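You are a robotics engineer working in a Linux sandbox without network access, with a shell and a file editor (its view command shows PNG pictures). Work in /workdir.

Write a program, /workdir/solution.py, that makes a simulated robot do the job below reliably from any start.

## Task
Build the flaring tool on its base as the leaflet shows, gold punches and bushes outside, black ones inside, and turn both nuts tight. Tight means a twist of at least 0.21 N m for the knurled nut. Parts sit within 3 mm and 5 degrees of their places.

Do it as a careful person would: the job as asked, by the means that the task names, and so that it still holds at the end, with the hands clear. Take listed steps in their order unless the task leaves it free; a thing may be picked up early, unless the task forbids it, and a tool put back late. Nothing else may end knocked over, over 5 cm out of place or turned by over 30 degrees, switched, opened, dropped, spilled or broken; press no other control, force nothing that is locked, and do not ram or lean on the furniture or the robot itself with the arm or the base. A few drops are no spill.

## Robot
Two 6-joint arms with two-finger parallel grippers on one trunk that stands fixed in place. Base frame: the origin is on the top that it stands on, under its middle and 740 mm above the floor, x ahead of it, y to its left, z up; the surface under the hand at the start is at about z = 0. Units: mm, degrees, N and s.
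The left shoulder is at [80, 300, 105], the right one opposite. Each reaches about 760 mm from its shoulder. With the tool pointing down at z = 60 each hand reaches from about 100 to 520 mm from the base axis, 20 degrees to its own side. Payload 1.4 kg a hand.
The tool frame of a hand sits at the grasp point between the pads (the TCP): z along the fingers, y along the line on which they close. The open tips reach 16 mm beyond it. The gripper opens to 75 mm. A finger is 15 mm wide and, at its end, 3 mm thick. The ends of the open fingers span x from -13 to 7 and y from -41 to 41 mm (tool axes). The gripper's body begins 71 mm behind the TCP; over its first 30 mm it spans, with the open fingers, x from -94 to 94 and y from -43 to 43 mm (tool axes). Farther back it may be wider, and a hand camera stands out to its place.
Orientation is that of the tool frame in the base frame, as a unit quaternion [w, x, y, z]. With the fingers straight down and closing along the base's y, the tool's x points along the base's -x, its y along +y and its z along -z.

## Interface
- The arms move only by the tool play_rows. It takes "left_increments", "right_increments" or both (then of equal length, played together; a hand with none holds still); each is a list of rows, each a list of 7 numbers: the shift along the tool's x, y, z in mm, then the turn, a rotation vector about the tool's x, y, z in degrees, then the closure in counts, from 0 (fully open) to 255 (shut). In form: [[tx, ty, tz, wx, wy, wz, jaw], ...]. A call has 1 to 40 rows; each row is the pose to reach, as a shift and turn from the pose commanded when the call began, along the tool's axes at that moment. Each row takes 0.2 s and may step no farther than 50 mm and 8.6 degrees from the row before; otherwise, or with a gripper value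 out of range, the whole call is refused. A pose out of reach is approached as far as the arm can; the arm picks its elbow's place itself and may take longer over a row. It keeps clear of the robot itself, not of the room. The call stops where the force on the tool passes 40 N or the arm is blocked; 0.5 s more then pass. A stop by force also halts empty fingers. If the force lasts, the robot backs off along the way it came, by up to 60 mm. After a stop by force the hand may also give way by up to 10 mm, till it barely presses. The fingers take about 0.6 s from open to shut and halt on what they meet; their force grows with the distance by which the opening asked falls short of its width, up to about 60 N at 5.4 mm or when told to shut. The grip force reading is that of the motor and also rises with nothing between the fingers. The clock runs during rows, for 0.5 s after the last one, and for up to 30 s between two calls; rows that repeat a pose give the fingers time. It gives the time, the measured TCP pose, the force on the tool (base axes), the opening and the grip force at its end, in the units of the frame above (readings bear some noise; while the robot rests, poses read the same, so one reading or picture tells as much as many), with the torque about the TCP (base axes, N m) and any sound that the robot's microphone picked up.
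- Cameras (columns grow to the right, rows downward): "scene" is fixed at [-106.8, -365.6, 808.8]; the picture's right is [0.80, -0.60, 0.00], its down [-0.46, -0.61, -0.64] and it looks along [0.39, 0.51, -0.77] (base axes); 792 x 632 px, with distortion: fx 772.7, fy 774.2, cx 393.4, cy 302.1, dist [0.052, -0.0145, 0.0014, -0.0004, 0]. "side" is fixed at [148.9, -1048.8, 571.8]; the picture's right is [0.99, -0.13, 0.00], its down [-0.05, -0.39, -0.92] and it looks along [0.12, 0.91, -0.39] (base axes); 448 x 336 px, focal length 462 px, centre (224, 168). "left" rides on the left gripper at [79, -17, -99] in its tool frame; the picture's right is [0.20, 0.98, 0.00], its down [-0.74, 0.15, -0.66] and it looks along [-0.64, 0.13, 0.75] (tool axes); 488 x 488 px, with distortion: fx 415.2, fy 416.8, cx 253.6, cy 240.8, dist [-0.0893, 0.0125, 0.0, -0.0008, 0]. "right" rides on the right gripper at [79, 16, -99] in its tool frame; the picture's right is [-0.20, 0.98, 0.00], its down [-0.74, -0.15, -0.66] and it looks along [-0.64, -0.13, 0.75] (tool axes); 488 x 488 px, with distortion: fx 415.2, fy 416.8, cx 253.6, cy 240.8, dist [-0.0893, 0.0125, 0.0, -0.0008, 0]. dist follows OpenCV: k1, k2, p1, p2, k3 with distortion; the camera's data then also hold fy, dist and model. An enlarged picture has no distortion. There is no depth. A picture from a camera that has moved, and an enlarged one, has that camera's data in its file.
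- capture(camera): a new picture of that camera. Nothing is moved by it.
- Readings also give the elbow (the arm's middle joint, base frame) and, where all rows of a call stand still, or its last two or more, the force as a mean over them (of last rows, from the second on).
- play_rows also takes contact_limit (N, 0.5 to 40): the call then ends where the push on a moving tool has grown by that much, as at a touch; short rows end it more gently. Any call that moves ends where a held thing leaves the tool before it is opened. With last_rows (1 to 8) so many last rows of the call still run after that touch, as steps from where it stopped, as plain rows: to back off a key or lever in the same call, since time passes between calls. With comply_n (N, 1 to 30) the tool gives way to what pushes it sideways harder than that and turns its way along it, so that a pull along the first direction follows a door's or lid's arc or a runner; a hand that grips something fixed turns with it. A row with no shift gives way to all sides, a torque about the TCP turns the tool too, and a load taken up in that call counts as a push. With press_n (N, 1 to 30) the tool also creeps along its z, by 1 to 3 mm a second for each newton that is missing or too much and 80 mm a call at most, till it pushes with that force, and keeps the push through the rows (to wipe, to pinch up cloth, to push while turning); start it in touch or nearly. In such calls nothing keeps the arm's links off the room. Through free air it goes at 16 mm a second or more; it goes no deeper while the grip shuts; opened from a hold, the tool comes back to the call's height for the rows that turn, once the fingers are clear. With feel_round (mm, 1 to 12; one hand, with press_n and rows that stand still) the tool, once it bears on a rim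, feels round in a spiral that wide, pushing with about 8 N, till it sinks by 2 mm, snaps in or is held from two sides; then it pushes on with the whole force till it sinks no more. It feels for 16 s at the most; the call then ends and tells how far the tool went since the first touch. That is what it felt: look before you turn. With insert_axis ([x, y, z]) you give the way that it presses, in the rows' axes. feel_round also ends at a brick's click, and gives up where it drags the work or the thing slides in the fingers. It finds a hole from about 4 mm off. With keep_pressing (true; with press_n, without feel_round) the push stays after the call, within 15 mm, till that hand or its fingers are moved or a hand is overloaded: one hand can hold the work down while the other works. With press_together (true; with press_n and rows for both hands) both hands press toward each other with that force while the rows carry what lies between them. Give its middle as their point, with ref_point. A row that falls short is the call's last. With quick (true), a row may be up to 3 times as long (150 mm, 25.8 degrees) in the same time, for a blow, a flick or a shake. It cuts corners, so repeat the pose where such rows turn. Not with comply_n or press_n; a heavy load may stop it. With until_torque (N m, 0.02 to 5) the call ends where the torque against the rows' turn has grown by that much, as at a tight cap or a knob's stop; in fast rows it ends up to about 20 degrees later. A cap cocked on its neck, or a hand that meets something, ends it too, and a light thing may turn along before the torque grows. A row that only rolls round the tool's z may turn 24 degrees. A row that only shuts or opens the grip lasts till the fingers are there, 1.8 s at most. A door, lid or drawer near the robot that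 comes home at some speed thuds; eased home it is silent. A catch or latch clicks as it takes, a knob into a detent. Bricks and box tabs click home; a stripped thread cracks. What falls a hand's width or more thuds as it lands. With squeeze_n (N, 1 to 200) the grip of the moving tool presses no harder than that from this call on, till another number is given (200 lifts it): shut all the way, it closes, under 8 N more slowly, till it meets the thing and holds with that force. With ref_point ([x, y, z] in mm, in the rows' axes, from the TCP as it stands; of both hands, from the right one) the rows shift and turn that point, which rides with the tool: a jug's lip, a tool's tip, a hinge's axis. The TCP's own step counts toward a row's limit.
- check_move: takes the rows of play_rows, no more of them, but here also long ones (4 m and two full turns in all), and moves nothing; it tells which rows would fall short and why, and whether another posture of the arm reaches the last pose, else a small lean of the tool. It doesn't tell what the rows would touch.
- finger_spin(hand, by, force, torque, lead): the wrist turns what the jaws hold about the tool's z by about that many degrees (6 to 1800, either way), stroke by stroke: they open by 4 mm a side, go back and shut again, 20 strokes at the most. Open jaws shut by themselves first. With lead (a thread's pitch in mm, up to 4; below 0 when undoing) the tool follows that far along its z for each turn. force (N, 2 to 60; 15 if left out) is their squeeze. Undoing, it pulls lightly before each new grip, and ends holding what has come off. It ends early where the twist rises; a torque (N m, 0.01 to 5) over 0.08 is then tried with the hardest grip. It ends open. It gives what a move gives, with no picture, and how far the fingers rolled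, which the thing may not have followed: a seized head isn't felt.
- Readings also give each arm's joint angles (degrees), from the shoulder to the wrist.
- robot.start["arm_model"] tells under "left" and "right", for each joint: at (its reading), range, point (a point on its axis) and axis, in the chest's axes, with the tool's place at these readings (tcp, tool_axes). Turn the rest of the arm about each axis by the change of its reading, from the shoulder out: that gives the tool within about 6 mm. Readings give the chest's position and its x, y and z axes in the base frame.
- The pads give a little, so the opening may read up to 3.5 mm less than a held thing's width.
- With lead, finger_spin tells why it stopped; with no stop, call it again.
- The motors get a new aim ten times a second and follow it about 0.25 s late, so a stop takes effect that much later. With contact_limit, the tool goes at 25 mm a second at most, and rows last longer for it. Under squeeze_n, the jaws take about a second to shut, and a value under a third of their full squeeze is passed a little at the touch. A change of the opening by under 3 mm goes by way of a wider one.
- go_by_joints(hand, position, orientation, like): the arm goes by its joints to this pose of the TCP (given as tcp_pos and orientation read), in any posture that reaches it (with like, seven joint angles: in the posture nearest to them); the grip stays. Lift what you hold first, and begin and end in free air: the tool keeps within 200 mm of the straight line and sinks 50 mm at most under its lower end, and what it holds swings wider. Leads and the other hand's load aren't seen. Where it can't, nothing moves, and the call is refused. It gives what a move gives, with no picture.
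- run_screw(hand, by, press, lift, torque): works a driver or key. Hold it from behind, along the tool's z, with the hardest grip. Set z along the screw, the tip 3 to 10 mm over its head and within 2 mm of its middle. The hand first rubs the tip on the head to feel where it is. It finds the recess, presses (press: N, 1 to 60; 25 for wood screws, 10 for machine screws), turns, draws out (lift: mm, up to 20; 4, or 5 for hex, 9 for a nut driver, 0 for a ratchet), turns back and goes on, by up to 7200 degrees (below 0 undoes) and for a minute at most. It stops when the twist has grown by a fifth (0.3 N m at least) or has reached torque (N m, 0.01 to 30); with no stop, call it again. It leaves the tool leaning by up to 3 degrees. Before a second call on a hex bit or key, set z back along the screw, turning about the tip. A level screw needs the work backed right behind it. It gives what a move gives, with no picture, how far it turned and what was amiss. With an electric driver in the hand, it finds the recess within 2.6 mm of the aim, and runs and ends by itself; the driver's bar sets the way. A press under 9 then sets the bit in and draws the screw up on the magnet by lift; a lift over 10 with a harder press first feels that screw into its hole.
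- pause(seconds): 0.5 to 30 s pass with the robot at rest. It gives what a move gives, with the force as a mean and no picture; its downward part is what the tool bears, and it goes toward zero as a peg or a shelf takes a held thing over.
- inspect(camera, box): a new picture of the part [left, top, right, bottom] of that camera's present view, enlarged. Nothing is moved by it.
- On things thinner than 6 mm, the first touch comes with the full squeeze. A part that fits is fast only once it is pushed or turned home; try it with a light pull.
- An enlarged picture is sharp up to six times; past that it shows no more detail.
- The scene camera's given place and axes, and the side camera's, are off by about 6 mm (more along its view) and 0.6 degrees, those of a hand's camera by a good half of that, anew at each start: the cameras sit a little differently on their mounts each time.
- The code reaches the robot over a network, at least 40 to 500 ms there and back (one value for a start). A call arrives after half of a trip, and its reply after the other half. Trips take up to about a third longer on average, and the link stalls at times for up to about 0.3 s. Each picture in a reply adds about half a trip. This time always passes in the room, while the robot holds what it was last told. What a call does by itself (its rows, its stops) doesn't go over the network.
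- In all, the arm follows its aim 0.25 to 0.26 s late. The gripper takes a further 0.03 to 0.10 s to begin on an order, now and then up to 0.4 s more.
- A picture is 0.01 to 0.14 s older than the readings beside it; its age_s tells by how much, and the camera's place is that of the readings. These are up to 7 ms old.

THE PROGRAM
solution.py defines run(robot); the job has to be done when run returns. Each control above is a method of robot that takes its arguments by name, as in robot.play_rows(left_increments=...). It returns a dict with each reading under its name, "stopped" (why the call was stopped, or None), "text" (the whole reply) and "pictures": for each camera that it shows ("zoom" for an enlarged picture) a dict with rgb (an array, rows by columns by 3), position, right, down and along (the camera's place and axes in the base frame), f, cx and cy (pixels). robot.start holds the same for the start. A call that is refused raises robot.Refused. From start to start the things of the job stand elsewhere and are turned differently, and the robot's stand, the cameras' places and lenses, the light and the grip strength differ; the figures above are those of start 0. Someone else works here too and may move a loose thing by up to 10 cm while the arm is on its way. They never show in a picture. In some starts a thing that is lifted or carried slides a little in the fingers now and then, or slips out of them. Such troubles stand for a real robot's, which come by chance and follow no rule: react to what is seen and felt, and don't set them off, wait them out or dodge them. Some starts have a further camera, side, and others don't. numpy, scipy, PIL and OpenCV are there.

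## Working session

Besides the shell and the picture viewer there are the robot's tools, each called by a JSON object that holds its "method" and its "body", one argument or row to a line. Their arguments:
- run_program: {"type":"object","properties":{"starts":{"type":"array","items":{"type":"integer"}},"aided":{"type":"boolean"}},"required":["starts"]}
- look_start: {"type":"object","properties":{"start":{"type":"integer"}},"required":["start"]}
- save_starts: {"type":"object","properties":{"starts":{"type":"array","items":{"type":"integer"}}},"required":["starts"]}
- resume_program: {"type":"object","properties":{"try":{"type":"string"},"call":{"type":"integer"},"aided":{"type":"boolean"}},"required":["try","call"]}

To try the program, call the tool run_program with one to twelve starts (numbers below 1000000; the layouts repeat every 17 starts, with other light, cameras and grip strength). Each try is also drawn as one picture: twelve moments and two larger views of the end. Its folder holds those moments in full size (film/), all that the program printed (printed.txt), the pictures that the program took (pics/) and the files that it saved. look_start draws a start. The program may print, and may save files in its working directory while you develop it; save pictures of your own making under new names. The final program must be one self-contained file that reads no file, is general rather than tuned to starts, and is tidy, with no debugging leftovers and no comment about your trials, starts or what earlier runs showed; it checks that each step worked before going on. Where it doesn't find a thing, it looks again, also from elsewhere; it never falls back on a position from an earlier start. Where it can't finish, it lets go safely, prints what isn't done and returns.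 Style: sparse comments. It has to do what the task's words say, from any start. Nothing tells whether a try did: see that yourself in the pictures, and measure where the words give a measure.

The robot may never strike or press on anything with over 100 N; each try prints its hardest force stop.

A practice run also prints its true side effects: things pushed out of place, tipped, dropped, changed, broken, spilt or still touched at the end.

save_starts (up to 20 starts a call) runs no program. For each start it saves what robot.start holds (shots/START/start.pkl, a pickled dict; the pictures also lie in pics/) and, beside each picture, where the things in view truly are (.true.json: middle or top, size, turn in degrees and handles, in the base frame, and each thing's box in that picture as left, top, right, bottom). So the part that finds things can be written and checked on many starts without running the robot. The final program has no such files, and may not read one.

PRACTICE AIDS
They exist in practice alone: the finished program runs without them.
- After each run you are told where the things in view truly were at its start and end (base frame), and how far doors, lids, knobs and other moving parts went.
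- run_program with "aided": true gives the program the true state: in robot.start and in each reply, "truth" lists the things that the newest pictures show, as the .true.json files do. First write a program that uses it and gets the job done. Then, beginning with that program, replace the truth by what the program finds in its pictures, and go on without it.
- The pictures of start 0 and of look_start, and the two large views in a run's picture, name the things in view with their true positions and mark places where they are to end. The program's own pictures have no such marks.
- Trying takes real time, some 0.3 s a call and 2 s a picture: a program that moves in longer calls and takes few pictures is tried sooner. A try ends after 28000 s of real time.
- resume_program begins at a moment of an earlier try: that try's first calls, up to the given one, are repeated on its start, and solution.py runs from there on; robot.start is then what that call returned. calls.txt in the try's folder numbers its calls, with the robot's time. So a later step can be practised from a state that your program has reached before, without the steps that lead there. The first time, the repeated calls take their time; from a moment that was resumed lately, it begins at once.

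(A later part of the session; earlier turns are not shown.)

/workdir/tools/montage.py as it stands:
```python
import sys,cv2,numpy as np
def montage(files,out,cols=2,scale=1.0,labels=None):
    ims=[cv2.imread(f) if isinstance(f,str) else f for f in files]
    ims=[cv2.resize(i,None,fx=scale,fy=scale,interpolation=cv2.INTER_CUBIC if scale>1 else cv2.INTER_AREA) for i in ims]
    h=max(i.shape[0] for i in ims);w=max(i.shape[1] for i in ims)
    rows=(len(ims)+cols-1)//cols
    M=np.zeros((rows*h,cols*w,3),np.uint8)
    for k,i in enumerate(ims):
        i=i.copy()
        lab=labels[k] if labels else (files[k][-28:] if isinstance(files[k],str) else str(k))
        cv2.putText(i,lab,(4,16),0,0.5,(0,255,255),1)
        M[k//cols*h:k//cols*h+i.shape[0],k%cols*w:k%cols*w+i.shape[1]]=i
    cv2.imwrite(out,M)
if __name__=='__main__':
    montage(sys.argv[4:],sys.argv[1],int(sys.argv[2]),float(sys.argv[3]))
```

View /workdir/viz/m.png

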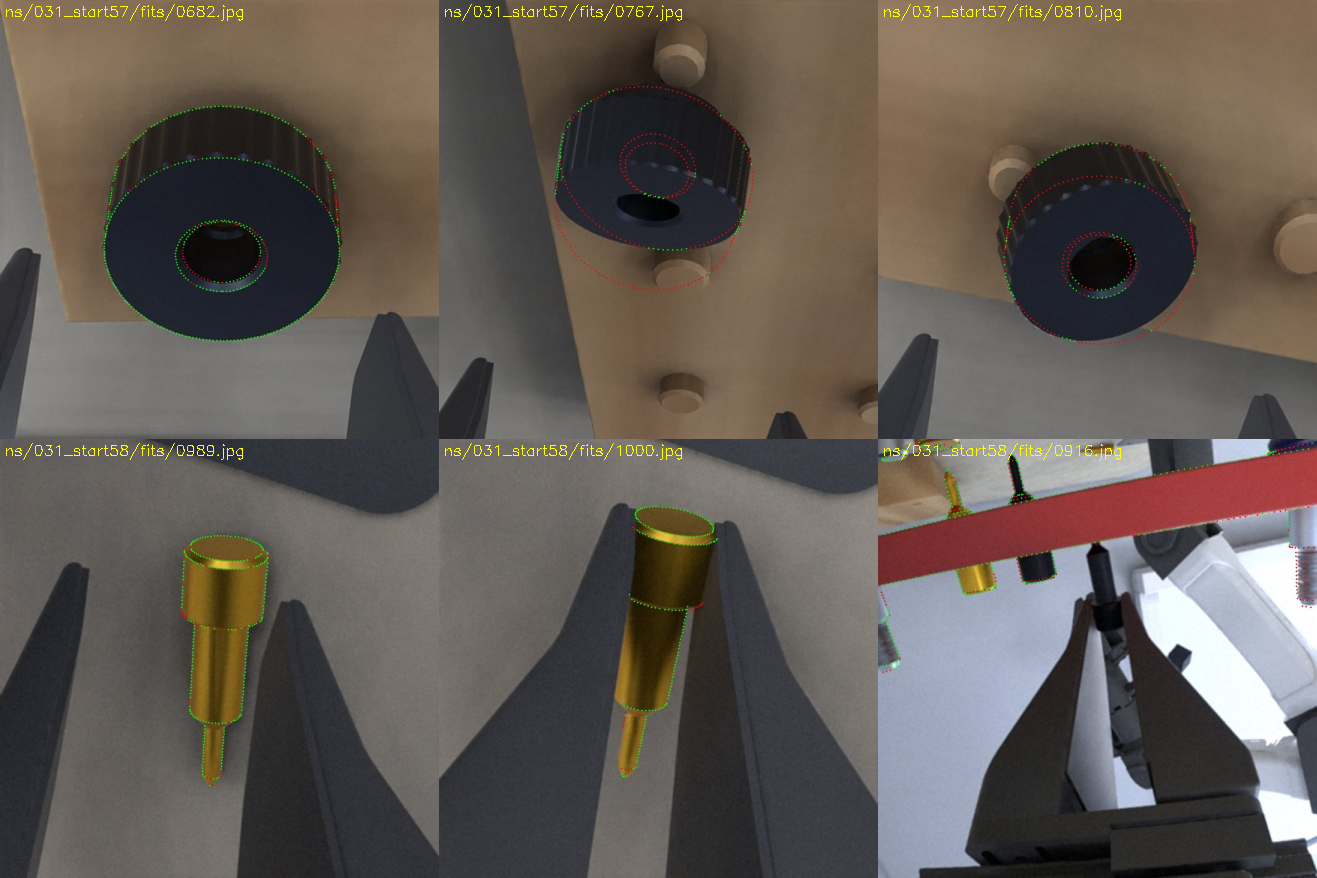

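```bash
cd /workdir; cat src/g_find.py src/c_vision.py
```

```text
from f_calib import *


# ---------------------------------------------------------------- finding things

TABLE = np.array([(40.0, 720.0), (-640.0, 720.0)])


def colour_map(view, colour):
    """Where the picture has this colour, judged against the table's colour in the same camera."""
    if not hasattr(view, "shades"):
        c = np.log((cv2.GaussianBlur(view.rgb.astype(np.float32), (0, 0), 0.9) + 4) / (view.white + 4))
        view.shades = c.mean(2), c[..., 0] - c[..., 1], c[..., 1] - c[..., 2]
    light, red, yellow = view.shades
    if colour == "gold":
        return (yellow > 0.36) & (red > -0.1) & (red < 0.45)
    if colour == "red":
        return (red > 0.28) & (yellow < 0.1)
    if colour == "blue":
        return (yellow < -0.36) & (red + yellow < -0.6) & (light > -1.1)
    if colour == "black":
        return (light < -0.72) & (yellow < 0.12) & (red < 0.2) & (red + yellow > -0.75)
    if colour == "wood":
        return (red > 0.07) & (red < 0.3) & (yellow > 0.08) & (yellow < 0.45)
    if colour == "steel":
        return (red + 1.5 * yellow - 0.2 * np.maximum(light, 0) < -0.2) & (light > -0.65) & (red + yellow > -0.6)
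    table = (abs(red) < 0.09) & (yellow < 0.1) & (yellow - 0.3 * np.maximum(light, 0) > -0.11) & (light > -0.7)
    return table if colour == "table" else ~table & ~colour_map(view, "wood")


def sample(view, image, P):
    """The image's value where each point falls, 0 where it cannot be seen."""
    uv = view.project(P)
    ok = view.shows(uv, 1)
    out = np.zeros(ok.shape, np.float32)
    u, v = np.round(uv[ok]).astype(int).T
    out[ok] = image[v, u]
    return out


def colour_share(view, thing, others=()):
    """How much of what can be seen of a thing has its colour."""
    hulls = [s.corners() for s in thing.solids()[:None if thing.shape.round else 1]]
    if thing.shape is DOWEL and abs(thing.T[2, 2]) > 0.8:
        hulls = [H[H[:, 2] > thing.centre[2]] for H in hulls]
    v, u = np.nonzero(view.paint(hulls) > view.mask)
    pick = slice(None, None, len(u) // 300 + 1)
    u, v = u[pick], v[pick]
    P = view.eye + view.ray(np.stack([u, v], 1)) * (norm(thing.centre - view.eye) - thing.shape.hi[1])
    seen = colour_map(view, thing.shape.colour)[v, u][~hidden(P, view.eye, others)]
    return seen.sum() / max(len(seen), 1)


def seen_share(view, thing, others=()):
    P = apply(thing.T, thing.shape.edges[::len(thing.shape.edges) // 60, 0])
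    return (view.shows(view.project(P)) & ~hidden(P + 3 * unit(view.eye - P), view.eye, others, 1.0)).mean()


def slab_guesses(view, shape, z, known, count):
    """The level poses, with the underside at z, at which a big thing's top best covers its colour."""
    lo, hi = shape.solids[0].corners().min(0), shape.solids[0].corners().max(0)
    x, y = grid(np.linspace(lo[0] + 5, hi[0] - 5, 10), np.linspace(lo[1] + 5, hi[1] - 5, 5))
    inner = np.stack([x, y, np.full_like(x, hi[2])], 1)
    rim = (abs(x - x.mean()) > np.ptp(x) / 2.01, abs(y) > np.ptp(y) / 2.01)
    outer = np.concatenate([inner[rim[k]] + 15 * np.sign(inner[rim[k]] - inner.mean(0)) * np.eye(3)[k] for k in (0, 1)])
    image = colour_map(view, shape.colour) * np.float32(2) - 1
    image[view.cover(t for t in known if t.shape.colour == shape.colour or t.shape is LEAFLET) > 0] = -1
    if shape is RACK:
        image[view.cover(t for t in known if t.shape in PLATES) > 0] = 0
    if shape is LEAFLET:
        x, y = grid(np.arange(470, 680, 10), np.arange(-350, 400, 12))
        inner = grid((4, 40, 90, 140), np.linspace(-203, 203, 16), [0]).T
        outer = np.concatenate([apply(inv(LEAFLET_SLANT), grid([-12], np.linspace(-200, 200, 14), [0]).T),
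                                grid((10, 30, 50, 70), (-238, -222, 222, 238), [0]).T])
        turns = turn(2, np.arange(-15, 16, 2.5)) @ LEAFLET_SLANT
    else:
        x, y = grid(*(np.arange(*span, hi[1] / 13 + 3) for span in TABLE))
        near = cv2.dilate(np.where(view.mask, 0, image), np.ones((7, 7)))
        ok = np.sum([sample(view, near, np.stack([x + u, y + v, 0 * x + z + hi[2]], 1)) > 0
                     for u, v in grid((-0.6, 0, 0.6), (-0.6, 0, 0.6)).T * hi[1]], 0) > 2
        x, y, turns = x[ok], y[ok], turn(2, np.arange(0, 360 if shape is BOARD else 180, 5))
    terms = [(image, inner), (-image, outer)]
    if shape is BOARD:
        terms += [(colour_map(view, colour) * np.float32(1.5),
                   np.concatenate([grid((u - 5, u + 5), (v - 5, v + 5), [w + part.hi[2] - 3]).T
                                   for part, u, v, w in BOARD_STOCK if part.colour == colour]))
                  for colour in ("gold", "blue", "black")]
    at = np.stack([x, y, 0 * x + z], 1)
    score = np.array([sum(sample(view, values, at[:, None] + apply(R, P)).mean(1) for values, P in terms) for R in turns])
    found = []
    while len(found) < count and score.size and score.max() > 0.4:
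        k, i = np.unravel_index(score.argmax(), score.shape)
        found += [shift(*at[i]) @ turns[k] @ R for R in turn(2, [0, 90] if shape is RACK else [0])]
        score[:, norm(at - at[i], axis=1) < (60 if shape is BOARD else 30)] = -2
    return found


def stocked(board):
    return [Thing(shape, board.T @ shift(x, y, z), board) for shape, x, y, z in BOARD_STOCK]


def find_slab(view, shape, known):
    """The best place of a big thing in a view, with its worth."""
    others, loose, found = solids_of(known), shape in PLATES, [(0.0, None)]
    for T in slab_guesses(view, shape, 12 * loose, known, 6):
        thing = Thing(shape, T)
        fit = Fit(view, [thing] + (stocked(thing) if shape is BOARD else []),
                  (12, 12, 10, 6, 5, 3) if loose else (12, 12, 5, 0.7, 0.7, 3), others,
                  T[:3, :3] if loose else np.eye(3), 5, 16 if loose else 40, spins(UP, 4.5), 2)
        thing.T = fit.T
        log('      slab', shape.name, thing.centre, round(fit.support, 2), round(colour_share(view, thing, others), 2), round(seen_share(view, thing), 2))
        if seen_share(view, thing) > 0.35 and colour_share(view, thing, others) > 0.35:
            found.append((fit.support, thing))
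        if found[-1][0] > 0.8:
            break
    return max(found, key=lambda f: f[0])


def floor_under(P, supports):
    z = np.zeros(P.shape[:-1])
    for s in supports:
        over = (abs(s.local(P))[..., :2] < s.half[:2]).all(-1)
        z = np.maximum(z, over * (s.T[2, 3] + s.half[2]))
    return z


def skin(shape, spacing):
    """Points on a shape's edges and barrels."""
    P = [shape.edges[::max(1, round(spacing / shape.pitch)), 0]]
    for x, y, r, z0, z1 in shape.barrels:
        a, z = grid(np.arange(8) * np.pi / 4, np.arange(z0, z1, spacing))
        P.append(np.stack([x + r * np.cos(a), y + r * np.sin(a), z], 1))
    return np.concatenate(P)


def height_above(shape, T, supports):
    P = apply(T, skin(shape, 3))
    return (P[..., 2] - floor_under(P, supports)).min(-1)


def resting_tilts(shape):
    if shape in PUNCH.values():
        return 83, 180
    if shape in BUSH.values():
        return 0, 82, 90, 180
    return (0, 90, 180) if shape is NUT else (0, 90)


def pin_guesses(view, shape, blob, corner, supports):
    """Poses of a turned part whose silhouette best matches a blob, with how well they do."""
    v, u = np.nonzero(blob)
    uv = np.array([u.mean(), v.mean()]) + corner
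    middle = (shape.lo + shape.hi) / 2
    near = [s for s in supports if min(s.distance(view.ground(uv, z)) for z in (10, 40)) < 22]
    levels = {0} | {round(s.T[2, 3] + s.extent[2]) for s in near}
    stances = [(tilt, level, 0.1 * (tilt == 180)) for tilt in resting_tilts(shape) for level in levels]
    stances += [(0, level - shape.shank, 0.05) for level in levels if 0 < shape.shank < level]
    stances += [(tilt, 0, 0.12) for tilt in (35, 50, 65, 115, 135) if near and shape.hi[2] > 20]
    found = []
    for tilt, level, odd in stances:
        for R in turn(2, np.arange(0, 360, 15) if tilt % 180 else [0]) @ turn(1, tilt):
            hulls = [apply(R, s.corners() - middle) for s in shape.solids]
            low = min(H[:, 2].min() for H in hulls)
            for cut in (-20, 3, 18) if shape is DOWEL and tilt == 0 else [-99]:
                part = [np.maximum(H, (-99, -99, cut)) for H in hulls]
                lump = np.average([H.mean(0) for H in part], 0, [s.half[0] * s.half[2] for s in shape.solids])
                centre = view.ground(uv, level - low + lump[2]) - lump
                canvas = np.zeros(blob.shape, np.uint8)
                for H in part:
                    outline = cv2.convexHull(np.int32((view.project(H + centre) - corner) * 4))
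                    cv2.fillConvexPoly(canvas, outline, 1, shift=2)
                overlap = (canvas & blob).sum() / (canvas | blob).sum()
                found.append((overlap - odd, tilt, level, shift(*centre) @ R @ shift(*-middle)))
    found.sort(key=lambda f: -f[0])
    out = []
    for overlap, tilt, level, T in found[:60]:
        if overlap > max(0.25, found[0][0] - 0.25) and sum(o[1:3] == (tilt, level) for o in out) < 2:
            if level not in levels or -8 < height_above(shape, T, near) < 3:
                out.append((overlap, tilt, level, T))
    return [(overlap, T) for overlap, _, _, T in out[:5]]


def blobs(view, colour, blank):
    """Patches of one colour, each as a cut-out mask, the cut-out's corner and its area in square mm."""
    image = np.uint8(colour_map(view, colour) & (blank == 0) & (view.mask == 0))
    image = cv2.morphologyEx(image, cv2.MORPH_CLOSE, np.ones((3, 3)))
    count, labels, stats, centres = cv2.connectedComponentsWithStats(image)
    for k in range(1, count):
        x, y, w, h, pixels = stats[k]
        scale = view.scale(view.ground(centres[k], 10))
        if pixels > 10 and 25 < pixels / scale ** 2 < 1800 and max(w, h) < 60 * scale:
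            pad = int(20 * scale)
            blob = np.pad(np.uint8(labels[y:y + h, x:x + w] == k), pad)
            cv2.fillPoly(blob, cv2.findContours(blob, cv2.RETR_EXTERNAL, cv2.CHAIN_APPROX_NONE)[0], 1)
            yield blob, np.array([x - pad, y - pad]), view.ground(centres[k], 10)


def find_pins(view, shapes, known):
    """The turned parts of these shapes that a view shows besides the known things, each with its worth."""
    others, found = solids_of(known), []
    supports = solids_of(t for t in known if not t.shape.round and t.shape is not LEAFLET)
    bores = [rod(apply(t.T, (x, y, z - 1)), apply(t.T, (x, y, z)), r + 2) for t in known for x, y, z, r, _ in t.shape.holes]
    for colour in sorted({shape.colour for shape in shapes}):
        alike = [t for t in known if t.shape.colour == colour or t.shape.round or t.shape is LEAFLET]
        covered = solids_of(alike) + bores + solids_of(t for t in known if t.shape is BASE)[1:]
        blank = view.paint([Solid(s.T, s.half + 2, s.rounded).corners() for s in covered])
        for blob, corner, at in blobs(view, colour, blank):
            if not ((TABLE[:, 0] < at[:2]) & (at[:2] < TABLE[:, 1])).all():
                continue
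            fits = [(0.0, None)]
            for shape in (s for s in PINS if s.colour == colour):
                for overlap, T in pin_guesses(view, shape, blob, corner, supports):
                    lying = lies(shape, T)
                    fit = Fit(view, [Thing(shape, T)], (4, 4, 1, 1 + 2 * lying, 1 + 2 * lying, 8), others, reach=2,
                              search=6, tries=spins(UP, 8 * lying, 4), keep=2 - lying)
                    if fit.support > 0.45 and seen_share(view, Thing(shape, fit.T), others) > 0.6:
                        fits.append((fit.score + fit.support / 2 + overlap / 2, Thing(shape, fit.T)))
            worth, thing = max(fits, key=lambda f: f[0])
            if thing:
                log('      pin', thing.shape.name, thing.centre, round(worth, 2), 'tilt', round(angle(thing.T[:3, 2], UP)), round(heading(thing.T[:3, 2])))
            if worth > 0.75 and thing.shape in shapes:
                found.append((worth, thing))
    return found
from b_shapes import *


# ---------------------------------------------------------------- pictures and model fitting

def camera_pose(picture):
    u, _, vt = np.linalg.svd(np.array([picture["right"], picture["down"], picture["along"]], float).T)
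    return frame(u @ vt, picture["position"])


class View:
    def __init__(self, picture, T=None):
        self.T = camera_pose(picture) if T is None else T
        self.f = np.array([picture["f"], picture.get("fy", picture["f"])])
        self.c = np.array([picture["cx"], picture["cy"]])
        self.dist, self.arm = picture.get("dist"), None
        self.rgb = np.asarray(picture["rgb"], np.uint8)
        self.size = np.array(self.rgb.shape[1::-1])
        self.mask = np.zeros(self.rgb.shape[:2], np.uint8)

    @property
    def eye(self):
        return self.T[:3, 3]

    def tone(self):
        return cv2.GaussianBlur(16 * np.sqrt(self.rgb.astype(np.float32) + 8), (0, 0), 0.7)

    def lens(self, x):
        if self.dist is not None:
            k1, k2, p1, p2, k3 = self.dist
            a, b = x[..., 0], x[..., 1]
            r = a * a + b * b
            k = 1 + np.minimum(r, 1.5) * (k1 + np.minimum(r, 1.5) * (k2 + r * k3))
            x = np.stack([a * k + 2 * p1 * a * b + p2 * (r + 2 * a * a),
                          b * k + 2 * p2 * a * b + p1 * (r + 2 * b * b)], -1)
        return x * self.f + self.c

    def project(self, P):
        X = (P - self.eye) @ self.T[:3, :3]
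        return self.lens(np.clip(X[..., :2] / np.maximum(X[..., 2:], 1), -6, 6))

    def ray(self, uv):
        x = (uv - self.c) / self.f
        for _ in range(6):
            x = x - (self.lens(x) - uv) / self.f
        return unit(np.concatenate([x, np.ones_like(x[..., :1])], -1) @ self.T[:3, :3].T)

    def ground(self, uv, z=0.0):
        d = self.ray(uv)
        return self.eye + d * (z - self.eye[2]) / np.minimum(d[..., 2:], -0.02)

    def scale(self, point):
        return self.f[0] / norm(point - self.eye)

    def shows(self, uv, border=3):
        ok = ((uv > border) & (uv < self.size - 1 - border)).all(-1)
        ok[ok] = self.mask[uv[ok, 1].astype(int), uv[ok, 0].astype(int)] == 0
        return ok

    def paint(self, hulls, canvas=None):
        """The silhouette of convex bodies, each given by its corners."""
        canvas = np.zeros_like(self.mask) if canvas is None else canvas
        for H in hulls:
            H = H[(H - self.eye) @ self.T[:3, 2] > 8]
            if len(H) > 2:
                cv2.fillConvexPoly(canvas, cv2.convexHull(np.int32(self.project(H) * 4)), 1, shift=2)
        return canvas

    def filled(self, other):
        """This view with its masked parts taken from another view of the same camera."""
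        out = copy.copy(self)
        out.rgb, out.mask = np.where(self.mask[..., None], other.rgb, self.rgb), self.mask & other.mask
        return out

    def cover(self, things):
        return self.paint([s.corners() for s in solids_of(things)])

    def profiles(self, uv, n, reach):
        s = np.arange(-reach - 1, reach + 1.01, 0.5)
        total = 0
        for side in (-1.5, 0, 1.5):
            at = np.float32(uv[:, None] + s[:, None] * n[:, None] + side * (n[:, None, ::-1] * (1, -1)))
            total = total + cv2.remap(self.tone, at[..., 0], at[..., 1], cv2.INTER_LINEAR,
                                      borderMode=cv2.BORDER_REPLICATE) / 3
        return s[1:-1], np.sqrt(((total[:, 2:] - total[:, :-2]) ** 2).mean(2))

    def edge_peaks(self, uv, n, reach):
        s, g = self.profiles(uv, n, np.ceil(reach) + 1)
        left, mid, right = g[:, :-2], g[:, 1:-1], g[:, 2:]
        peak = (mid >= left) & (mid > right) & (mid > 2)
        offset = s[1:-1] + 0.25 * (left - right) / np.minimum(left - 2 * mid + right, -1e-6)
        return np.where(peak, offset, 0), np.where(peak, mid / (mid + 6), 0)


def hidden(P, eye, solids, shrink=0.0):
    out = np.zeros(len(P), bool)
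    if len(P):
        sight = unit(P - eye)
        axis = unit(sight.mean(0))
        cone = angle(sight, axis).max()
        for s in solids:
            to = s.T[:3, 3] - eye
            if angle(to, axis) < cone + 90 * norm(s.half) / norm(to):
                out |= s.blocks(P, eye, shrink)
    return out


def visible_edges(view, things, others=(), pixels=4.0):
    spacing = pixels / view.scale(things[0].centre)
    P, tangent = [], []
    for t in things:
        p, d = t.shape.outline(apply(inv(t.T), view.eye), spacing)
        P.append(apply(t.T, p))
        tangent.append(d @ t.T[:3, :3].T)
    P, tangent = np.concatenate(P), np.concatenate(tangent)
    ok = view.shows(view.project(P))
    P, tangent = P[ok], tangent[ok]
    ok = ~hidden(P + unit(view.eye - P) * 1.2, view.eye, solids_of(things) + list(others), 0.3)
    P, tangent = P[ok], tangent[ok]
    uv = view.project(P)
    return P, uv, unit(view.project(P + 0.05 * tangent) - uv)[:, ::-1] * (-1, 1)


def balance(n):
    """Each edge's direction bin, and a weight that keeps long straight edges from outvoting the rest."""
    bins = np.round(heading(n) / 22.5).astype(int) % 8
    weight = (np.bincount(bins, minlength=8)[bins] + 4.0) ** -0.7
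    return bins, weight / weight.sum()


def best_shifts(view, uv, n, reach, count):
    """The shifts of the picture, within reach, that lay most of these edges on edges."""
    if not hasattr(view, "fields"):
        tone = cv2.GaussianBlur(view.tone, (0, 0), 1.2)
        gx, gy = cv2.Sobel(tone, -1, 1, 0) / 8, cv2.Sobel(tone, -1, 0, 1) / 8
        xx, xy, yy = (gx * gx).mean(2), (gx * gy).mean(2), (gy * gy).mean(2)
        view.fields = [np.where(view.mask, 0.1, (xx * c * c + 2 * xy * c * s + yy * s * s) ** 2 / (xx + yy + 6) ** 2)
                       .astype(np.float32)
                       for c, s in zip(np.cos(np.arange(8) * np.pi / 8), np.sin(np.arange(8) * np.pi / 8))]
    votes = np.zeros((2 * reach + 1,) * 2, np.float32)
    bins, weight = balance(n)
    for k in np.unique(bins):
        field, total = np.pad(view.fields[k], reach, constant_values=0.1), 0 * votes
        for u, v in np.round(uv[bins == k]).astype(int):
            total += field[v:v + 2 * reach + 1, u:u + 2 * reach + 1]
        votes += total * weight[bins == k][0]
    v, u = np.nonzero(votes >= cv2.dilate(votes, np.ones((7, 7))))
    return [(votes[v[k], u[k]], np.array([u[k], v[k]]) - reach) for k in np.argsort(-votes[v, u])[:count]]


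class Fit:
    """Lays the edges of a rigid group of things on the edges in a view.

    spread is the prior spread (or covariance) of a shift and a turn along the given axes; reach is how
    far (mm) the edges may be off. With search (mm), the best few shifts of some tries are each followed up.
    """

    def __init__(self, view, things, spread, others=(), axes=np.eye(3), reach=2.5, search=0.0, tries=(np.zeros(6),),
                 keep=3):
        self.view, self.things, self.others, self.pivot = view, things, others, frame(axes, things[0].centre)
        C = np.diag(np.square(spread, dtype=float)) if np.ndim(spread) == 1 else spread
        starts = self.coarse(search, tries, C[:3, :3], keep) if search else []
        results = [self.refine(x, inv(C), reach) for x in starts or [np.zeros(6)]]
        self.score, self.support, self.x, self.info, self.uv, self.like = max(
            results, key=lambda r: r[0] - 0.003 * r[2] @ inv(C) @ r[2])
        self.move, self.count, self.covariance = self.moved(self.x), len(self.like), inv(self.info + inv(C))
        self.T = self.move @ things[0].T

    def moved(self, x):
        return self.pivot @ from_twist(x) @ inv(self.pivot)

    def edges(self, x, pixels):
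        D = self.moved(x)
        return visible_edges(self.view, [Thing(t.shape, D @ t.T) for t in self.things], self.others, pixels)

    def coarse(self, search, tries, C, keep):
        view, found, starts = self.view, [], []
        for x in tries:
            P, uv, n = self.edges(x, 5)
            if len(P) > 5:
                centre = P.mean(0)
                J = (view.project(centre + self.pivot[:3, :3].T) - view.project(centre)).T
                gain = C @ J.T @ inv(J @ C @ J.T + 0.01 * np.eye(2))
                found += [(votes, x + np.r_[gain @ d, 0, 0, 0])
                          for votes, d in best_shifts(view, uv, n, int(search * view.scale(centre)) + 1, keep)]
        found.sort(key=lambda f: -f[0])
        for votes, x in found:
            if len(starts) < keep and votes > 0.6 * found[0][0] and all(norm(x - s) > 2 for s in starts):
                starts.append(x)
        return starts

    def refine(self, x, prior, reach):
        view, F = self.view, self.pivot
        scale = view.scale(F[:3, 3])
        for shrink in (1, 0.6, 0.35, 0.15, 0):
            P, uv, n = self.edges(x, 4)
            if not len(P):
                return 0.0, 0.0, x, np.zeros((6, 6)), uv, np.zeros(0)
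            width = max(reach * shrink * scale, 1.3, 0.2 * scale)
            offset, strength = view.edge_peaks(uv, n, width)
            P = apply(inv(F @ from_twist(x)), P)
            at = [(view.project(apply(F @ from_twist(x + d), P)) * n).sum(1) for d in np.eye(7, 6, -1) * 0.01]
            J, first = (np.array(at[1:]) - at[0]).T / 0.01, x
            for _ in range(4):
                error = offset - (J @ (x - first))[:, None]
                like = strength * np.exp(-2 * (error / width) ** 2)
                pick = np.arange(len(P)), like.argmax(1)
                weight = like[pick] / (4 + width ** 2 / 2)
                info = (J.T * weight) @ J
                x = x + np.linalg.solve(info + prior, J.T @ (weight * error[pick]) - prior @ x)
        weight = balance(n)[1]
        return weight @ like[pick], weight @ (like[pick] > 0.15), x, info, uv, like[pick]


def spins(axis, most, step=1.5):
    return [np.r_[0, 0, 0, a * unit(axis)] for a in np.linspace(-most, most, 1 + 2 * int(most / step))]
```

```bash
cd /workdir; for s in 51 52 55 56 57 58; do echo "--- $s"; awk '/== /{p=0} /== .* punch (left|right).*seat/{p=1; print substr($0,11,90)} p&&/at gate 18/{printf "   g18:"; q=1} p&&q&&/push/{printf " r%s>%s", $4,$6} p&&/at gate 30/{q=0} p&&/place/{if(q)print ""; q=0} p&&/punch +sup/{printf " (p%s)", $(NF-4)} p&&/checkpoint|SETBACK/{print ""; q=0}' runs/031_start$s/log.txt; done | cut -c1-220
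```

```text
--- 51
== black punch left [242.5 308.8   5.1] seat 4 [  0.  -0.  11.  -0. -60.  -0.]
 (p-0.4) (p-0.) (p0.4) (p0.1)   g18: r0>16.1 r1.3>16.4 r2.6>16.8
 (p-1.6)   g18: r0>15.3 r1.3>15.5 r2.6>10.1 r0>9.5 (p-0.) (p-0.)
== gold punch left [561.8 207.1   5. ] seat 4 [ -0.   0.  11.   0. -60.  -0.]
 (p-0.2) (p0.1) (p-0.2) (p-0.)   g18: r0>15.4 r1.3>15.6 r2.6>9.3 r0>9.3 (p-0.) (p0.)
== black punch left [560.4 361.1   5.1] seat 16 [-0.  0. 11. -0. 55. -0.]
 (p-0.) (p0.) (p3.6) (p0.5)   g18: r0>15.4 r1.3>15.4 r2.6>14.9
 (p0.9)   g18: r0>10.5 r0>6.4 (p-0.)
== gold punch left [348.8 239.9   4.9] seat 11 [ -0.  -0.  13.   0. -65.  -0.]
 (p-1.) (p-0.2) (p-0.3) (p2.2)   g18: r0>16.3 r1.3>16.8 r2.6>18.2
 (p-0.8)   g18: r0>15.8 r1.3>16.1 r2.6>17.3
 (p0.)   g18: r0>13.1 r0>10.9 (p0.)
--- 52
== black punch left [193.1 135.8   4.9] seat 3 [ 0. -0. 11.  0. 70. -0.]
 (p0.1) (p-0.) (p0.) (p0.1)   g18: r0>14.9 r1.3>15.4 r2.6>16.0
 (p1.)   g18: r0>10.0 r0>4.6 (p-0.)
== black punch left [132.6  68.6   5. ] seat 4 [ -0.  -0.  11.   0. -60.   0.]
 (p0.) (p0.) (p0.) (p0.2)   g18: r0>12.0 r0>11.2 (p]) (p0.)
== gold punch left [384.6 351.    4.7] seat 5 [ -0.   0.  11.  -0. -60.  -0.]
 (p-0.1) (p-0.1) (p0.7) (p-0.1)   g18: r0>15.1 r1.3>14.5 r2.6>8.9 r0>8.5 (p0.) (p-0.)
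== gold punch left [493.2 312.6   4.9] seat 10 [ 0. -0. 11.  0. 80. -0.]
 (p-0.1) (p-0.2) (p1.4) (p-0.)   g18: r0>9.2 r0>5.1 (p-0.)
--- 55
== gold punch right [441.7 -66.6   4.9] seat 7 [ -0.  -0.  11.  -0. -50.  -0.]
 (p-0.) (p-0.) (p0.9) (p-0.1)   g18: r0>15.7 r1.3>16.3 r2.6>15.7
 (p-3.5)   g18: r0>16.5 r1.3>16.6 r2.6>17.0
 (p-3.3)   g18: r0>9.0 r0>8.5 (p0.) (p-0.)
== gold punch left [484.2  37.7   4.9] seat 9 [ -0.   0.  11.   0. -50.   0.]
 (p0.) (p0.) (p1.) (p0.2)   g18: r0>15.7 r1.3>16.0 r2.6>16.1
 (p0.)   g18: r0>15.4 r1.3>15.7 r2.6>15.9
 (p-0.2)   g18: r0>11.8 r0>3.8 (p0.) (p-0.)
== black punch left [363.1 350.4   4.9] seat 4 [ 0.  0. 11.  0. 75. -0.]
 (p-0.) (p0.) (p-0.9) (p-1.7) (p-0.2)   g18: r0>9.4 r0>2.3 (p0.)
== black punch right [484.9 -15.1   4.8] seat 17 [ 0.  0. 11.  0. 55. -0.]
 (p0.) (p0.) (p0.8) (p0.8)   g18: r0>16.5 r1.3>16.3 r2.6>16.3
 (p1.2)   g18: r0>16.1 r1.3>16.0 r2.6>15.8
 (p1.)   g18: r0>16.5 r1.3>16.7 r2.6>16.8
 (p0.3)   g18: r0>11.7 r0>8.5 r1.3>7.1 r2.6>6.1 (p-0.)
--- 56
== gold punch left [546.6 264.3   5. ] seat 5 [ -0.   0.  11.  -0. -60.  -0.]
 (p-0.3) (p0.) (p-0.7) (p0.)   g18: r0>15.6 r1.3>9.8 r0>9.5 (p0.) (p0.)
== gold punch left [594.9 442.2   4.9] seat 11 [ 0.  0. 11.  0. 50. -0.]
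 (p0.1) (p-0.) (p-1.) (p0.9)   g18: r0>16.0 r1.3>16.0 r2.6>15.9
 (p0.6)   g18: r0>15.5 r1.3>15.5 r2.6>15.4
 (p1.1)   g18: r0>16.9 r1.3>16.7 r2.6>16.6
 (p1.1)   g18: r0>9.1 r0>1.9 (p-0.)
== black punch left [338.8 465.4   4.5] seat 4 [ 0. -0. 11. -0. 75. -0.]
 (p-0.) (p-0.1) (p0.) (p-0.1)   g18: r0>14.6 r1.3>14.8 r2.6>15.7
 (p0.8)   g18: r0>9.3 r0>1.7 (p0.)
== black punch left [212.1 196.    4.9] seat 17 [ -0.  -0.  13.  -0. -65.  -0.]
 (p-0.9) (p-0.1) (p-3.1) (p-12.2)
 (p0.) (p-0.9) (p0.)
== black punch left [356.4  69.1   4.7] seat 5 [ -0.  -0.  11.   0. -60.   0.]
 (p0.) (p-0.) (p0.7) (p-0.)   g18: r0>14.9 r1.3>14.9 r2.6>9.6 r0>9.6 (p-0.) (p-0.)
--- 57
== black punch left [466.9 180.7   5. ] seat 8 [ -0.   0.  11.  -0. -45.   0.]
 (p-0.9) (p-0.1) (p0.) (p0.)   g18: r0>15.0 r1.3>14.9 r2.6>14.8
 (p-0.)   g18: r0>14.8 r1.3>14.7 r2.6>14.7
 (p-0.)   g18: r0>9.1 r0>4.6 (p-0.) (p0.)
== black punch right [170.5  97.7   4.9] seat 5 [ -0.  -0.  11.  -0. -55.   0.]
 (p-0.) (p-0.) (p0.3) (p0.)   g18: r0>9.3 r0>8.9 (p0.) (p0.)
== gold punch right [ 263.4 -112.4    4.9] seat 4 [ 0. -0. 11. -0. 65. -0.]
 (p0.1) (p-0.) (p-0.4) (p0.1)   g18: r0>14.2 r1.3>14.1 r2.6>8.5 r0>4.7 (p0.)
== gold punch right [437.6  46.2   4.9] seat 15 [ -0.   0.  13.   0. -60.   0.]
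 (p0.1) (p-0.2) (p-3.5) (p0.1)   g18: r0>13.6 r1.3>11.7 r0>11.7 (p-0.])
--- 58
== black punch left [305.7 182.7   4.9] seat 8 [  0.  -0.  11.  -0. -50.  -0.]
 (p0.1) (p0.) (p0.1) (p0.1)   g18: r0>15.5 r1.3>15.7 r2.6>14.9
 (p-0.)   g18: r0>14.4 r1.3>14.6 r2.6>14.5
 (p-1.2)   g18: r0>10.5 r0>6.2 (p0.) (p0.)
== gold punch left [ 114.1 -115.9    4.8] seat 11 [  0.   0.  11.  -0. -55.  -0.]
 (p0.2) (p-0.2) (p-0.)
 (p-0.1) (p0.) (p-0.1)
== gold punch left [395.9 144.1   4.8] seat 6 [  0.   0.  11.   0. -55.  -0.]
 (p-0.2) (p-0.) (p0.1) (p0.1)   g18: r0>16.2 r1.3>16.4 r2.6>16.4
 (p-1.9)   g18: r0>15.3 r1.3>15.2 r2.6>15.1
 (p-0.2)   g18: r0>12.8 r0>12.1 r1.3>10.4 (p0.) (p-0.)
== black punch right [251.7 -76.    4.8] seat 3 [ 0.  0. 11.  0. 70. -0.]
 (p0.1) (p-0.) (p-0.3) (p-0.1) (p-0.)   g18: r0>15.1 r1.3>15.2 r2.6>14.3
 (p0.5) (p0.6)   g18: r0>15.6 r1.3>15.7 r2.6>15.1
 (p0.5) (p0.6)   g18: r0>17.5 r1.3>15.5 r2.6>16.0
 (p2.) (p5.9)   g18: r0>14.0 r1.3>11.0 r0>5.9 r1.3>4.8 (p0.)
```

```bash
cd /workdir; grep -n -B7 -A1 "die plate is not where" runs/031_start5[146]/log.txt | cut -c14-200; grep -n "slab die" runs/031_start54/log.txt | head -40
```

```text
t51/log.txt-227- 339  293    fit#155 base          sup 0.93 sc 0.53 n 513 [-1.1 -0.1  0.4 -0.   0.1 -0.1] [0.1 0.1 0.2]
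t51/log.txt-228- 339  293    fit#155 dowel         sup 0.94 sc 0.58 n 67 [-0.  -0.  -0.1  0.   0.  -0. ] [0.2 0.2 0.7]
t51/log.txt-229- 339  293 checkpoint 155
t51/log.txt-230- 345  301    fit#158 die plate     sup 0.66 sc 0.40 n 295 [-2.2  0.4 -0.1 -0.2  2.   0. ] [0.4 0.2 0.9]
t51/log.txt-231- 351  306    fit#160 die plate     sup 0.89 sc 0.45 n 352 [ 1.8 -0.4  0.1  0.3 -2.   0.1] [0.5 0.2 0.6]
t51/log.txt-232- 351  306 == die plate right [ 218.2 -192.     7.2] seat 2 [-0.   0.  10.5  0.  10.   0. ]
t51/log.txt-233- 355  311    fit#162 die plate     sup 0.05 sc 0.02 n 425 [-1.6  0.1  0.2 -0.  -0.  -0.1] [0.3 0.9 1.2]
t51/log.txt:234: 355  311 SETBACK the die plate is not where it was
t51/log.txt-235- 397  345    fit#193 base          sup 0.90 sc 0.51 n 384 [ 0.8  1.8 -0.4 -0.   0.   0.1] [0.4 0.8 0.9]

t51/log.txt-253- 413  361    fit#193 die plate     sup 0.13 sc 0.06 n 100 [ 4.2 12.   3.2 -0.1  0.2 -0.4] [8.9 1.6 6.8]
t51/log.txt-254- 413  361       slab die plate [712.8 -74.1  22.2] 0.13 0.93 1.0
t51/log.txt-255- 423  372    fit#203 die plate     sup 0.77 sc 0.40 n 352 [ -1.7   1.3 -10.1   0.8  -0.1  -3.6] [0.3 0.2 0.9]
t51/log.txt-256- 427  376    fit#205 die plate     sup 0.87 sc 0.55 n 352 [-1.1 -1.2 -1.  -0.5 -1.2 -0.2] [0.3 0.2 0.6]
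t51/log.txt-257- 427  376   missing [] [775, 795, 520]
t51/log.txt-258- 427  376 checkpoint 205
t51/log.txt-259- 430  378    fit#207 die plate     sup 0.87 sc 0.55 n 352 [-1.1 -1.2 -1.2 -0.6 -1.7 -0.2] [0.3 0.2 0.7]
t51/log.txt:260: 430  378 SETBACK the die plate is not where it was
t51/log.txt-261- 479  415    fit#240 base          sup 0.90 sc 0.51 n 384 [ 0.8  1.8 -0.4 -0.   0.   0.1] [0.4 0.8 0.9]

t51/log.txt-279- 493  431    fit#240 die plate     sup 0.45 sc 0.24 n 116 [-13.9  -0.6  -5.9   1.3   0.1  -0.4] [3.8 3.3 8.4]
t51/log.txt-280- 493  431       slab die plate [ 190.4 -218.2   13.1] 0.45 0.6 0.59
t51/log.txt-281- 501  442    fit#250 die plate     sup 0.76 sc 0.39 n 352 [-2.3  1.8 -9.7  0.8 -0.  -3.4] [0.3 0.2 0.9]
t51/log.txt-282- 504  446    fit#252 die plate     sup 0.88 sc 0.55 n 352 [-0.7 -1.4 -1.3 -0.6 -1.3 -0.3] [0.3 0.2 0.6]
t51/log.txt-283- 505  446   missing [] [775, 795, 520]
t51/log.txt-284- 505  446 checkpoint 252
t51/log.txt-285- 507  448    fit#254 die plate     sup 0.86 sc 0.55 n 352 [-0.7 -1.5 -1.3 -0.5 -1.7 -0.4] [0.3 0.2 0.7]
t51/log.txt:286: 507  448 SETBACK the die plate is not where it was
t51/log.txt-287- 555  484    fit#284 base          sup 0.88 sc 0.50 n 384 [ 0.8  1.8 -0.4 -0.   0.   0.1] [0.4 0.8 0.9]

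t51/log.txt-301- 568  500    fit#284 die plate     sup 0.93 sc 0.49 n 80 [-1.1 -2.9 -1.2 -0.3  3.   2.3] [3.9 2.9 8.2]
t51/log.txt-302- 568  500       slab die plate [ 188.  -242.    17.8] 0.93 0.86 0.41
t51/log.txt-303- 576  510    fit#294 die plate     sup 0.79 sc 0.39 n 352 [  2.1   1.1 -10.5   2.7   0.3   2.1] [0.3 0.2 0.9]
t51/log.txt-304- 579  515    fit#296 die plate     sup 0.88 sc 0.55 n 352 [-1.  -1.2 -1.3 -0.1 -1.2  0. ] [0.3 0.2 0.6]
t51/log.txt-305- 579  515   missing [] [785, 795, 520]
t51/log.txt-306- 579  515 checkpoint 296
t51/log.txt-307- 581  517    fit#298 die plate     sup 0.86 sc 0.55 n 352 [-1.  -1.2 -1.6 -0.1 -1.6  0. ] [0.3 0.2 0.7]
t51/log.txt:308: 581  517 SETBACK the die plate is not where it was
t51/log.txt-309- 627  552    fit#328 base          sup 0.89 sc 0.50 n 384 [ 0.8  1.8 -0.4 -0.   0.   0.1] [0.4 0.8 0.9]

t54/log.txt-305- 375  333    fit#177 die plate     sup 0.81 sc 0.42 n 493 [-0.2 -0.1  0.3 -0.1 -0.1  0. ] [0.1 0.1 0.2]
t54/log.txt-306- 379  337    fit#179 die plate     sup 0.82 sc 0.44 n 491 [-0.  -0.   0.  -0.3  0.2  0.1] [0.1 0.1 0.2]
t54/log.txt-307- 384  342    STOP play_rows 181 stopped in row 5 (right hand): the force on the tool changed by as much as was asked; the commanded pose now lies on the row's line, as far
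t54/log.txt-308- 421  372    fit#204 base          sup 0.88 sc 0.56 n 297 [-0.3  1.   0.  -0.  -0.  -0.1] [0.4 0.6 1. ]
t54/log.txt-309- 421  372    fit#204 board         sup 0.93 sc 0.50 n 532 [-0.  -0.5  0.2  0.  -0.  -0. ] [0.5 1.  0.9]
t54/log.txt-310- 421  372 checkpoint 205
t54/log.txt-311- 425  376    fit#207 die plate     sup 0.74 sc 0.36 n 352 [-4.5  2.   0.8  0.8 -0.7 -0.6] [0.2 0.2 0.8]
t54/log.txt:312: 425  376 SETBACK the die plate is not where it was
t54/log.txt-313- 461  403    fit#229 base          sup 0.89 sc 0.55 n 297 [-0.3  1.   0.  -0.  -0.  -0. ] [0.4 0.6 1. ]

t56/log.txt-334- 442  395    fit#231 base          sup 0.83 sc 0.47 n 302 [-1.   0.7 -0.1  0.   0.  -0.3] [0.4 0.6 1. ]
t56/log.txt-335- 442  395    fit#231 board         sup 0.89 sc 0.46 n 645 [-0.2 -0.3  0.2  0.  -0.   0.1] [0.5 0.8 0.9]
t56/log.txt-336- 442  395 checkpoint 231
t56/log.txt-337- 445  399    fit#233 die plate     sup 0.78 sc 0.44 n 352 [-1.6  1.6  0.   0.2 -0.2 -0.3] [0.2 0.3 0.8]
t56/log.txt-338- 448  402    fit#235 die plate     sup 0.85 sc 0.53 n 352 [ 1.1 -1.4  0.2 -0.   0.3  0.1] [0.2 0.4 0.7]
t56/log.txt-339- 449  402 == die plate right [ 378.4 -124.9    7.2] seat 2 [-0.  -0.  10.5  0.  10.  -0. ]
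t56/log.txt-340- 452  405    fit#237 die plate     sup 0.01 sc 0.01 n 435 [ 0.1  0.3 -0.1  0.   0.   0. ] [1.1 1.1 1.1]
t56/log.txt:341: 452  405 SETBACK the die plate is not where it was
t56/log.txt-342- 506  439    fit#272 base          sup 0.83 sc 0.47 n 302 [-1.   0.7 -0.1  0.   0.  -0.3] [0.4 0.6 1. ]
36: 153  134       slab die plate [644.5 -65.7  21.8] 0.16 0.94 1.0
38: 153  134       slab die plate [ 184.5 -169.2   17.7] 0.75 0.89 0.77
40: 153  134       slab die plate [600.  -54.6  21.5] 0.18 1.0 1.0
42: 153  134       slab die plate [ 206.2 -165.    16.9] 0.54 0.72 0.9
44: 153  134       slab die plate [ 530.7 -392.1   19.3] 0.12 1.0 0.85
46: 153  134       slab die plate [ 489.  -371.6   18.3] 0.16 0.57 1.0
322: 478  422       slab die plate [644.8 -66.2  21.8] 0.18 0.9 1.0
324: 478  422       slab die plate [602.9 -62.1  20.2] 0.15 0.9 1.0
326: 478  422       slab die plate [ 527.1 -393.5   19.5] 0.04 0.98 0.85
328: 478  422       slab die plate [ 457.3 -372.5   18.2] 0.36 0.56 0.84
330: 478  422       slab die plate [ 488.8 -371.5   18.3] 0.16 0.55 1.0
332: 478  422       slab die plate [578.2 -57.9  22.7] 0.23 0.86 1.0
342: 509  460       slab die plate [573.8 -67.2  26.4] 0.24 0.78 0.44
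344: 510  460       slab die plate [530.8 -62.3  25. ] 0.15 0.4 0.66
346: 510  460       slab die plate [595.2 -83.8  23.2] 0.3 0.47 0.38
349: 516  467       slab die plate [305.8  -2.5  17.6] 0.17 0.0 0.3
352: 522  474       slab die plate [ 453.5 -377.4   18.8] 0.32 0.55 0.23
354: 522  474       slab die plate [ 423.7 -376.1   20.6] 0.77 0.55 0.18
357: 528  481       slab die plate [ 204.3 -147.5   21.9] 0.28 0.06 0.52
359: 529  481       slab die plate [199.1 -76.5  25.3] 0.15 0.03 0.84
361: 529  481       slab die plate [ 197.5 -101.2   13.7] 0.05 0.02 0.87
365: 537  489       slab die plate [586.5 334.9  20.4] 0.27 0.7 0.23
367: 537  489       slab die plate [556.6 324.8  22.3] 0.17 0.59 0.39
373: 554  510       slab die plate [ 469.5 -378.9   20.3] 0.19 0.87 0.79
375: 554  510       slab die plate [ 495.1 -363.6   12.7] 0.14 0.44 0.8
377: 554  510       slab die plate [ 426.8 -379.6   18.2] 0.23 0.85 0.51
379: 554  510       slab die plate [ 544.5 -389.7   21.4] 0.11 0.5 0.41
381: 554  510       slab die plate [ 548.2 -378.3   20.4] 0.14 0.9 0.44
383: 554  510       slab die plate [ 489.7 -393.6   13.2] 0.1 0.68 0.61
387: 563  522       slab die plate [713.8 401.6  17.5] 0.08 0.54 0.64
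389: 563  522       slab die plate [724.4 374.6  23.7] 0.06 0.69 0.89
397: 590  556       slab die plate [187.2  -5.7  13.1] 0.12 0.07 1.0
401: 601  570       slab die plate [ 521.2 -377.2   20. ] 0.84 0.44 0.18
404: 604  573       slab die plate [ 326.  -374.    21.7] 0.77 0.54 0.13
410: 626  601       slab die plate [585.  -74.7  20. ] 0.18 0.38 0.97
412: 627  601       slab die plate [629.9 -61.7  19. ] 0.66 0.89 0.67
415: 633  609       slab die plate [652.1 321.5  18.8] 0.2 0.89 0.84
417: 633  609       slab die plate [614.3 322.   18.2] 0.19 0.85 0.72
419: 633  609       slab die plate [659.5 319.7  10.6] 0.27 0.97 0.84
421: 633  609       slab die plate [625.8 281.5  19.1] 0.26 1.0 0.43
```

```bash
cd /workdir; ls runs/031_start54/fits | sed -n 100,140p | tr '\n' ' '; ls runs/031_start54/pics | sed -n 95,130p | tr '\n' ' '; python3 tools/montage.py viz/m.png 3 0.6 runs/031_start51/fits/0205.jpg runs/031_start51/fits/0207.jpg runs/031_start51/fits/0162.jpg runs/031_start54/fits/0207.jpg runs/031_start54/fits/0229.jpg runs/031_start56/fits/0237.jpg
```

```text
0131.pkl 0133.jpg 0133.pkl 0140.jpg 0140.pkl 0142.jpg 0142.pkl 0143.jpg 0143.pkl 0146.jpg 0146.pkl 0155.jpg 0155.pkl 0158.jpg 0158.pkl 0160.jpg 0160.pkl 0162.jpg 0162.pkl 0164.jpg 0164.pkl 0173.jpg 0173.pkl 0177.jpg 0177.pkl 0179.jpg 0179.pkl 0204.jpg 0204.pkl 0207.jpg 0207.pkl 0229.jpg 0229.pkl 0232.jpg 0232.pkl 0234.jpg 0234.pkl 0236.jpg 0236.pkl 0255.jpg 0255.pkl 1002_right.json 1002_right.png 1005_right.json 1005_right.png 1008_left.json 1008_left.png 1011_right.json 1011_right.png 1013_right.json 1013_right.png 1016_left.json 1016_left.png 1018_left.json 1018_left.png 1020_left.json 1020_left.png 1022_left.json 1022_left.png 1024_left.json 1024_left.png 1026_left.json 1026_left.png 1028_left.json 1028_left.png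 1031_right.json 1031_right.png 1033_right.json 1033_right.png 1036_left.json 1036_left.png 1038_left.json 1038_left.png 1041_right.json 1041_right.png 1043_right.json 1043_right.png 
```

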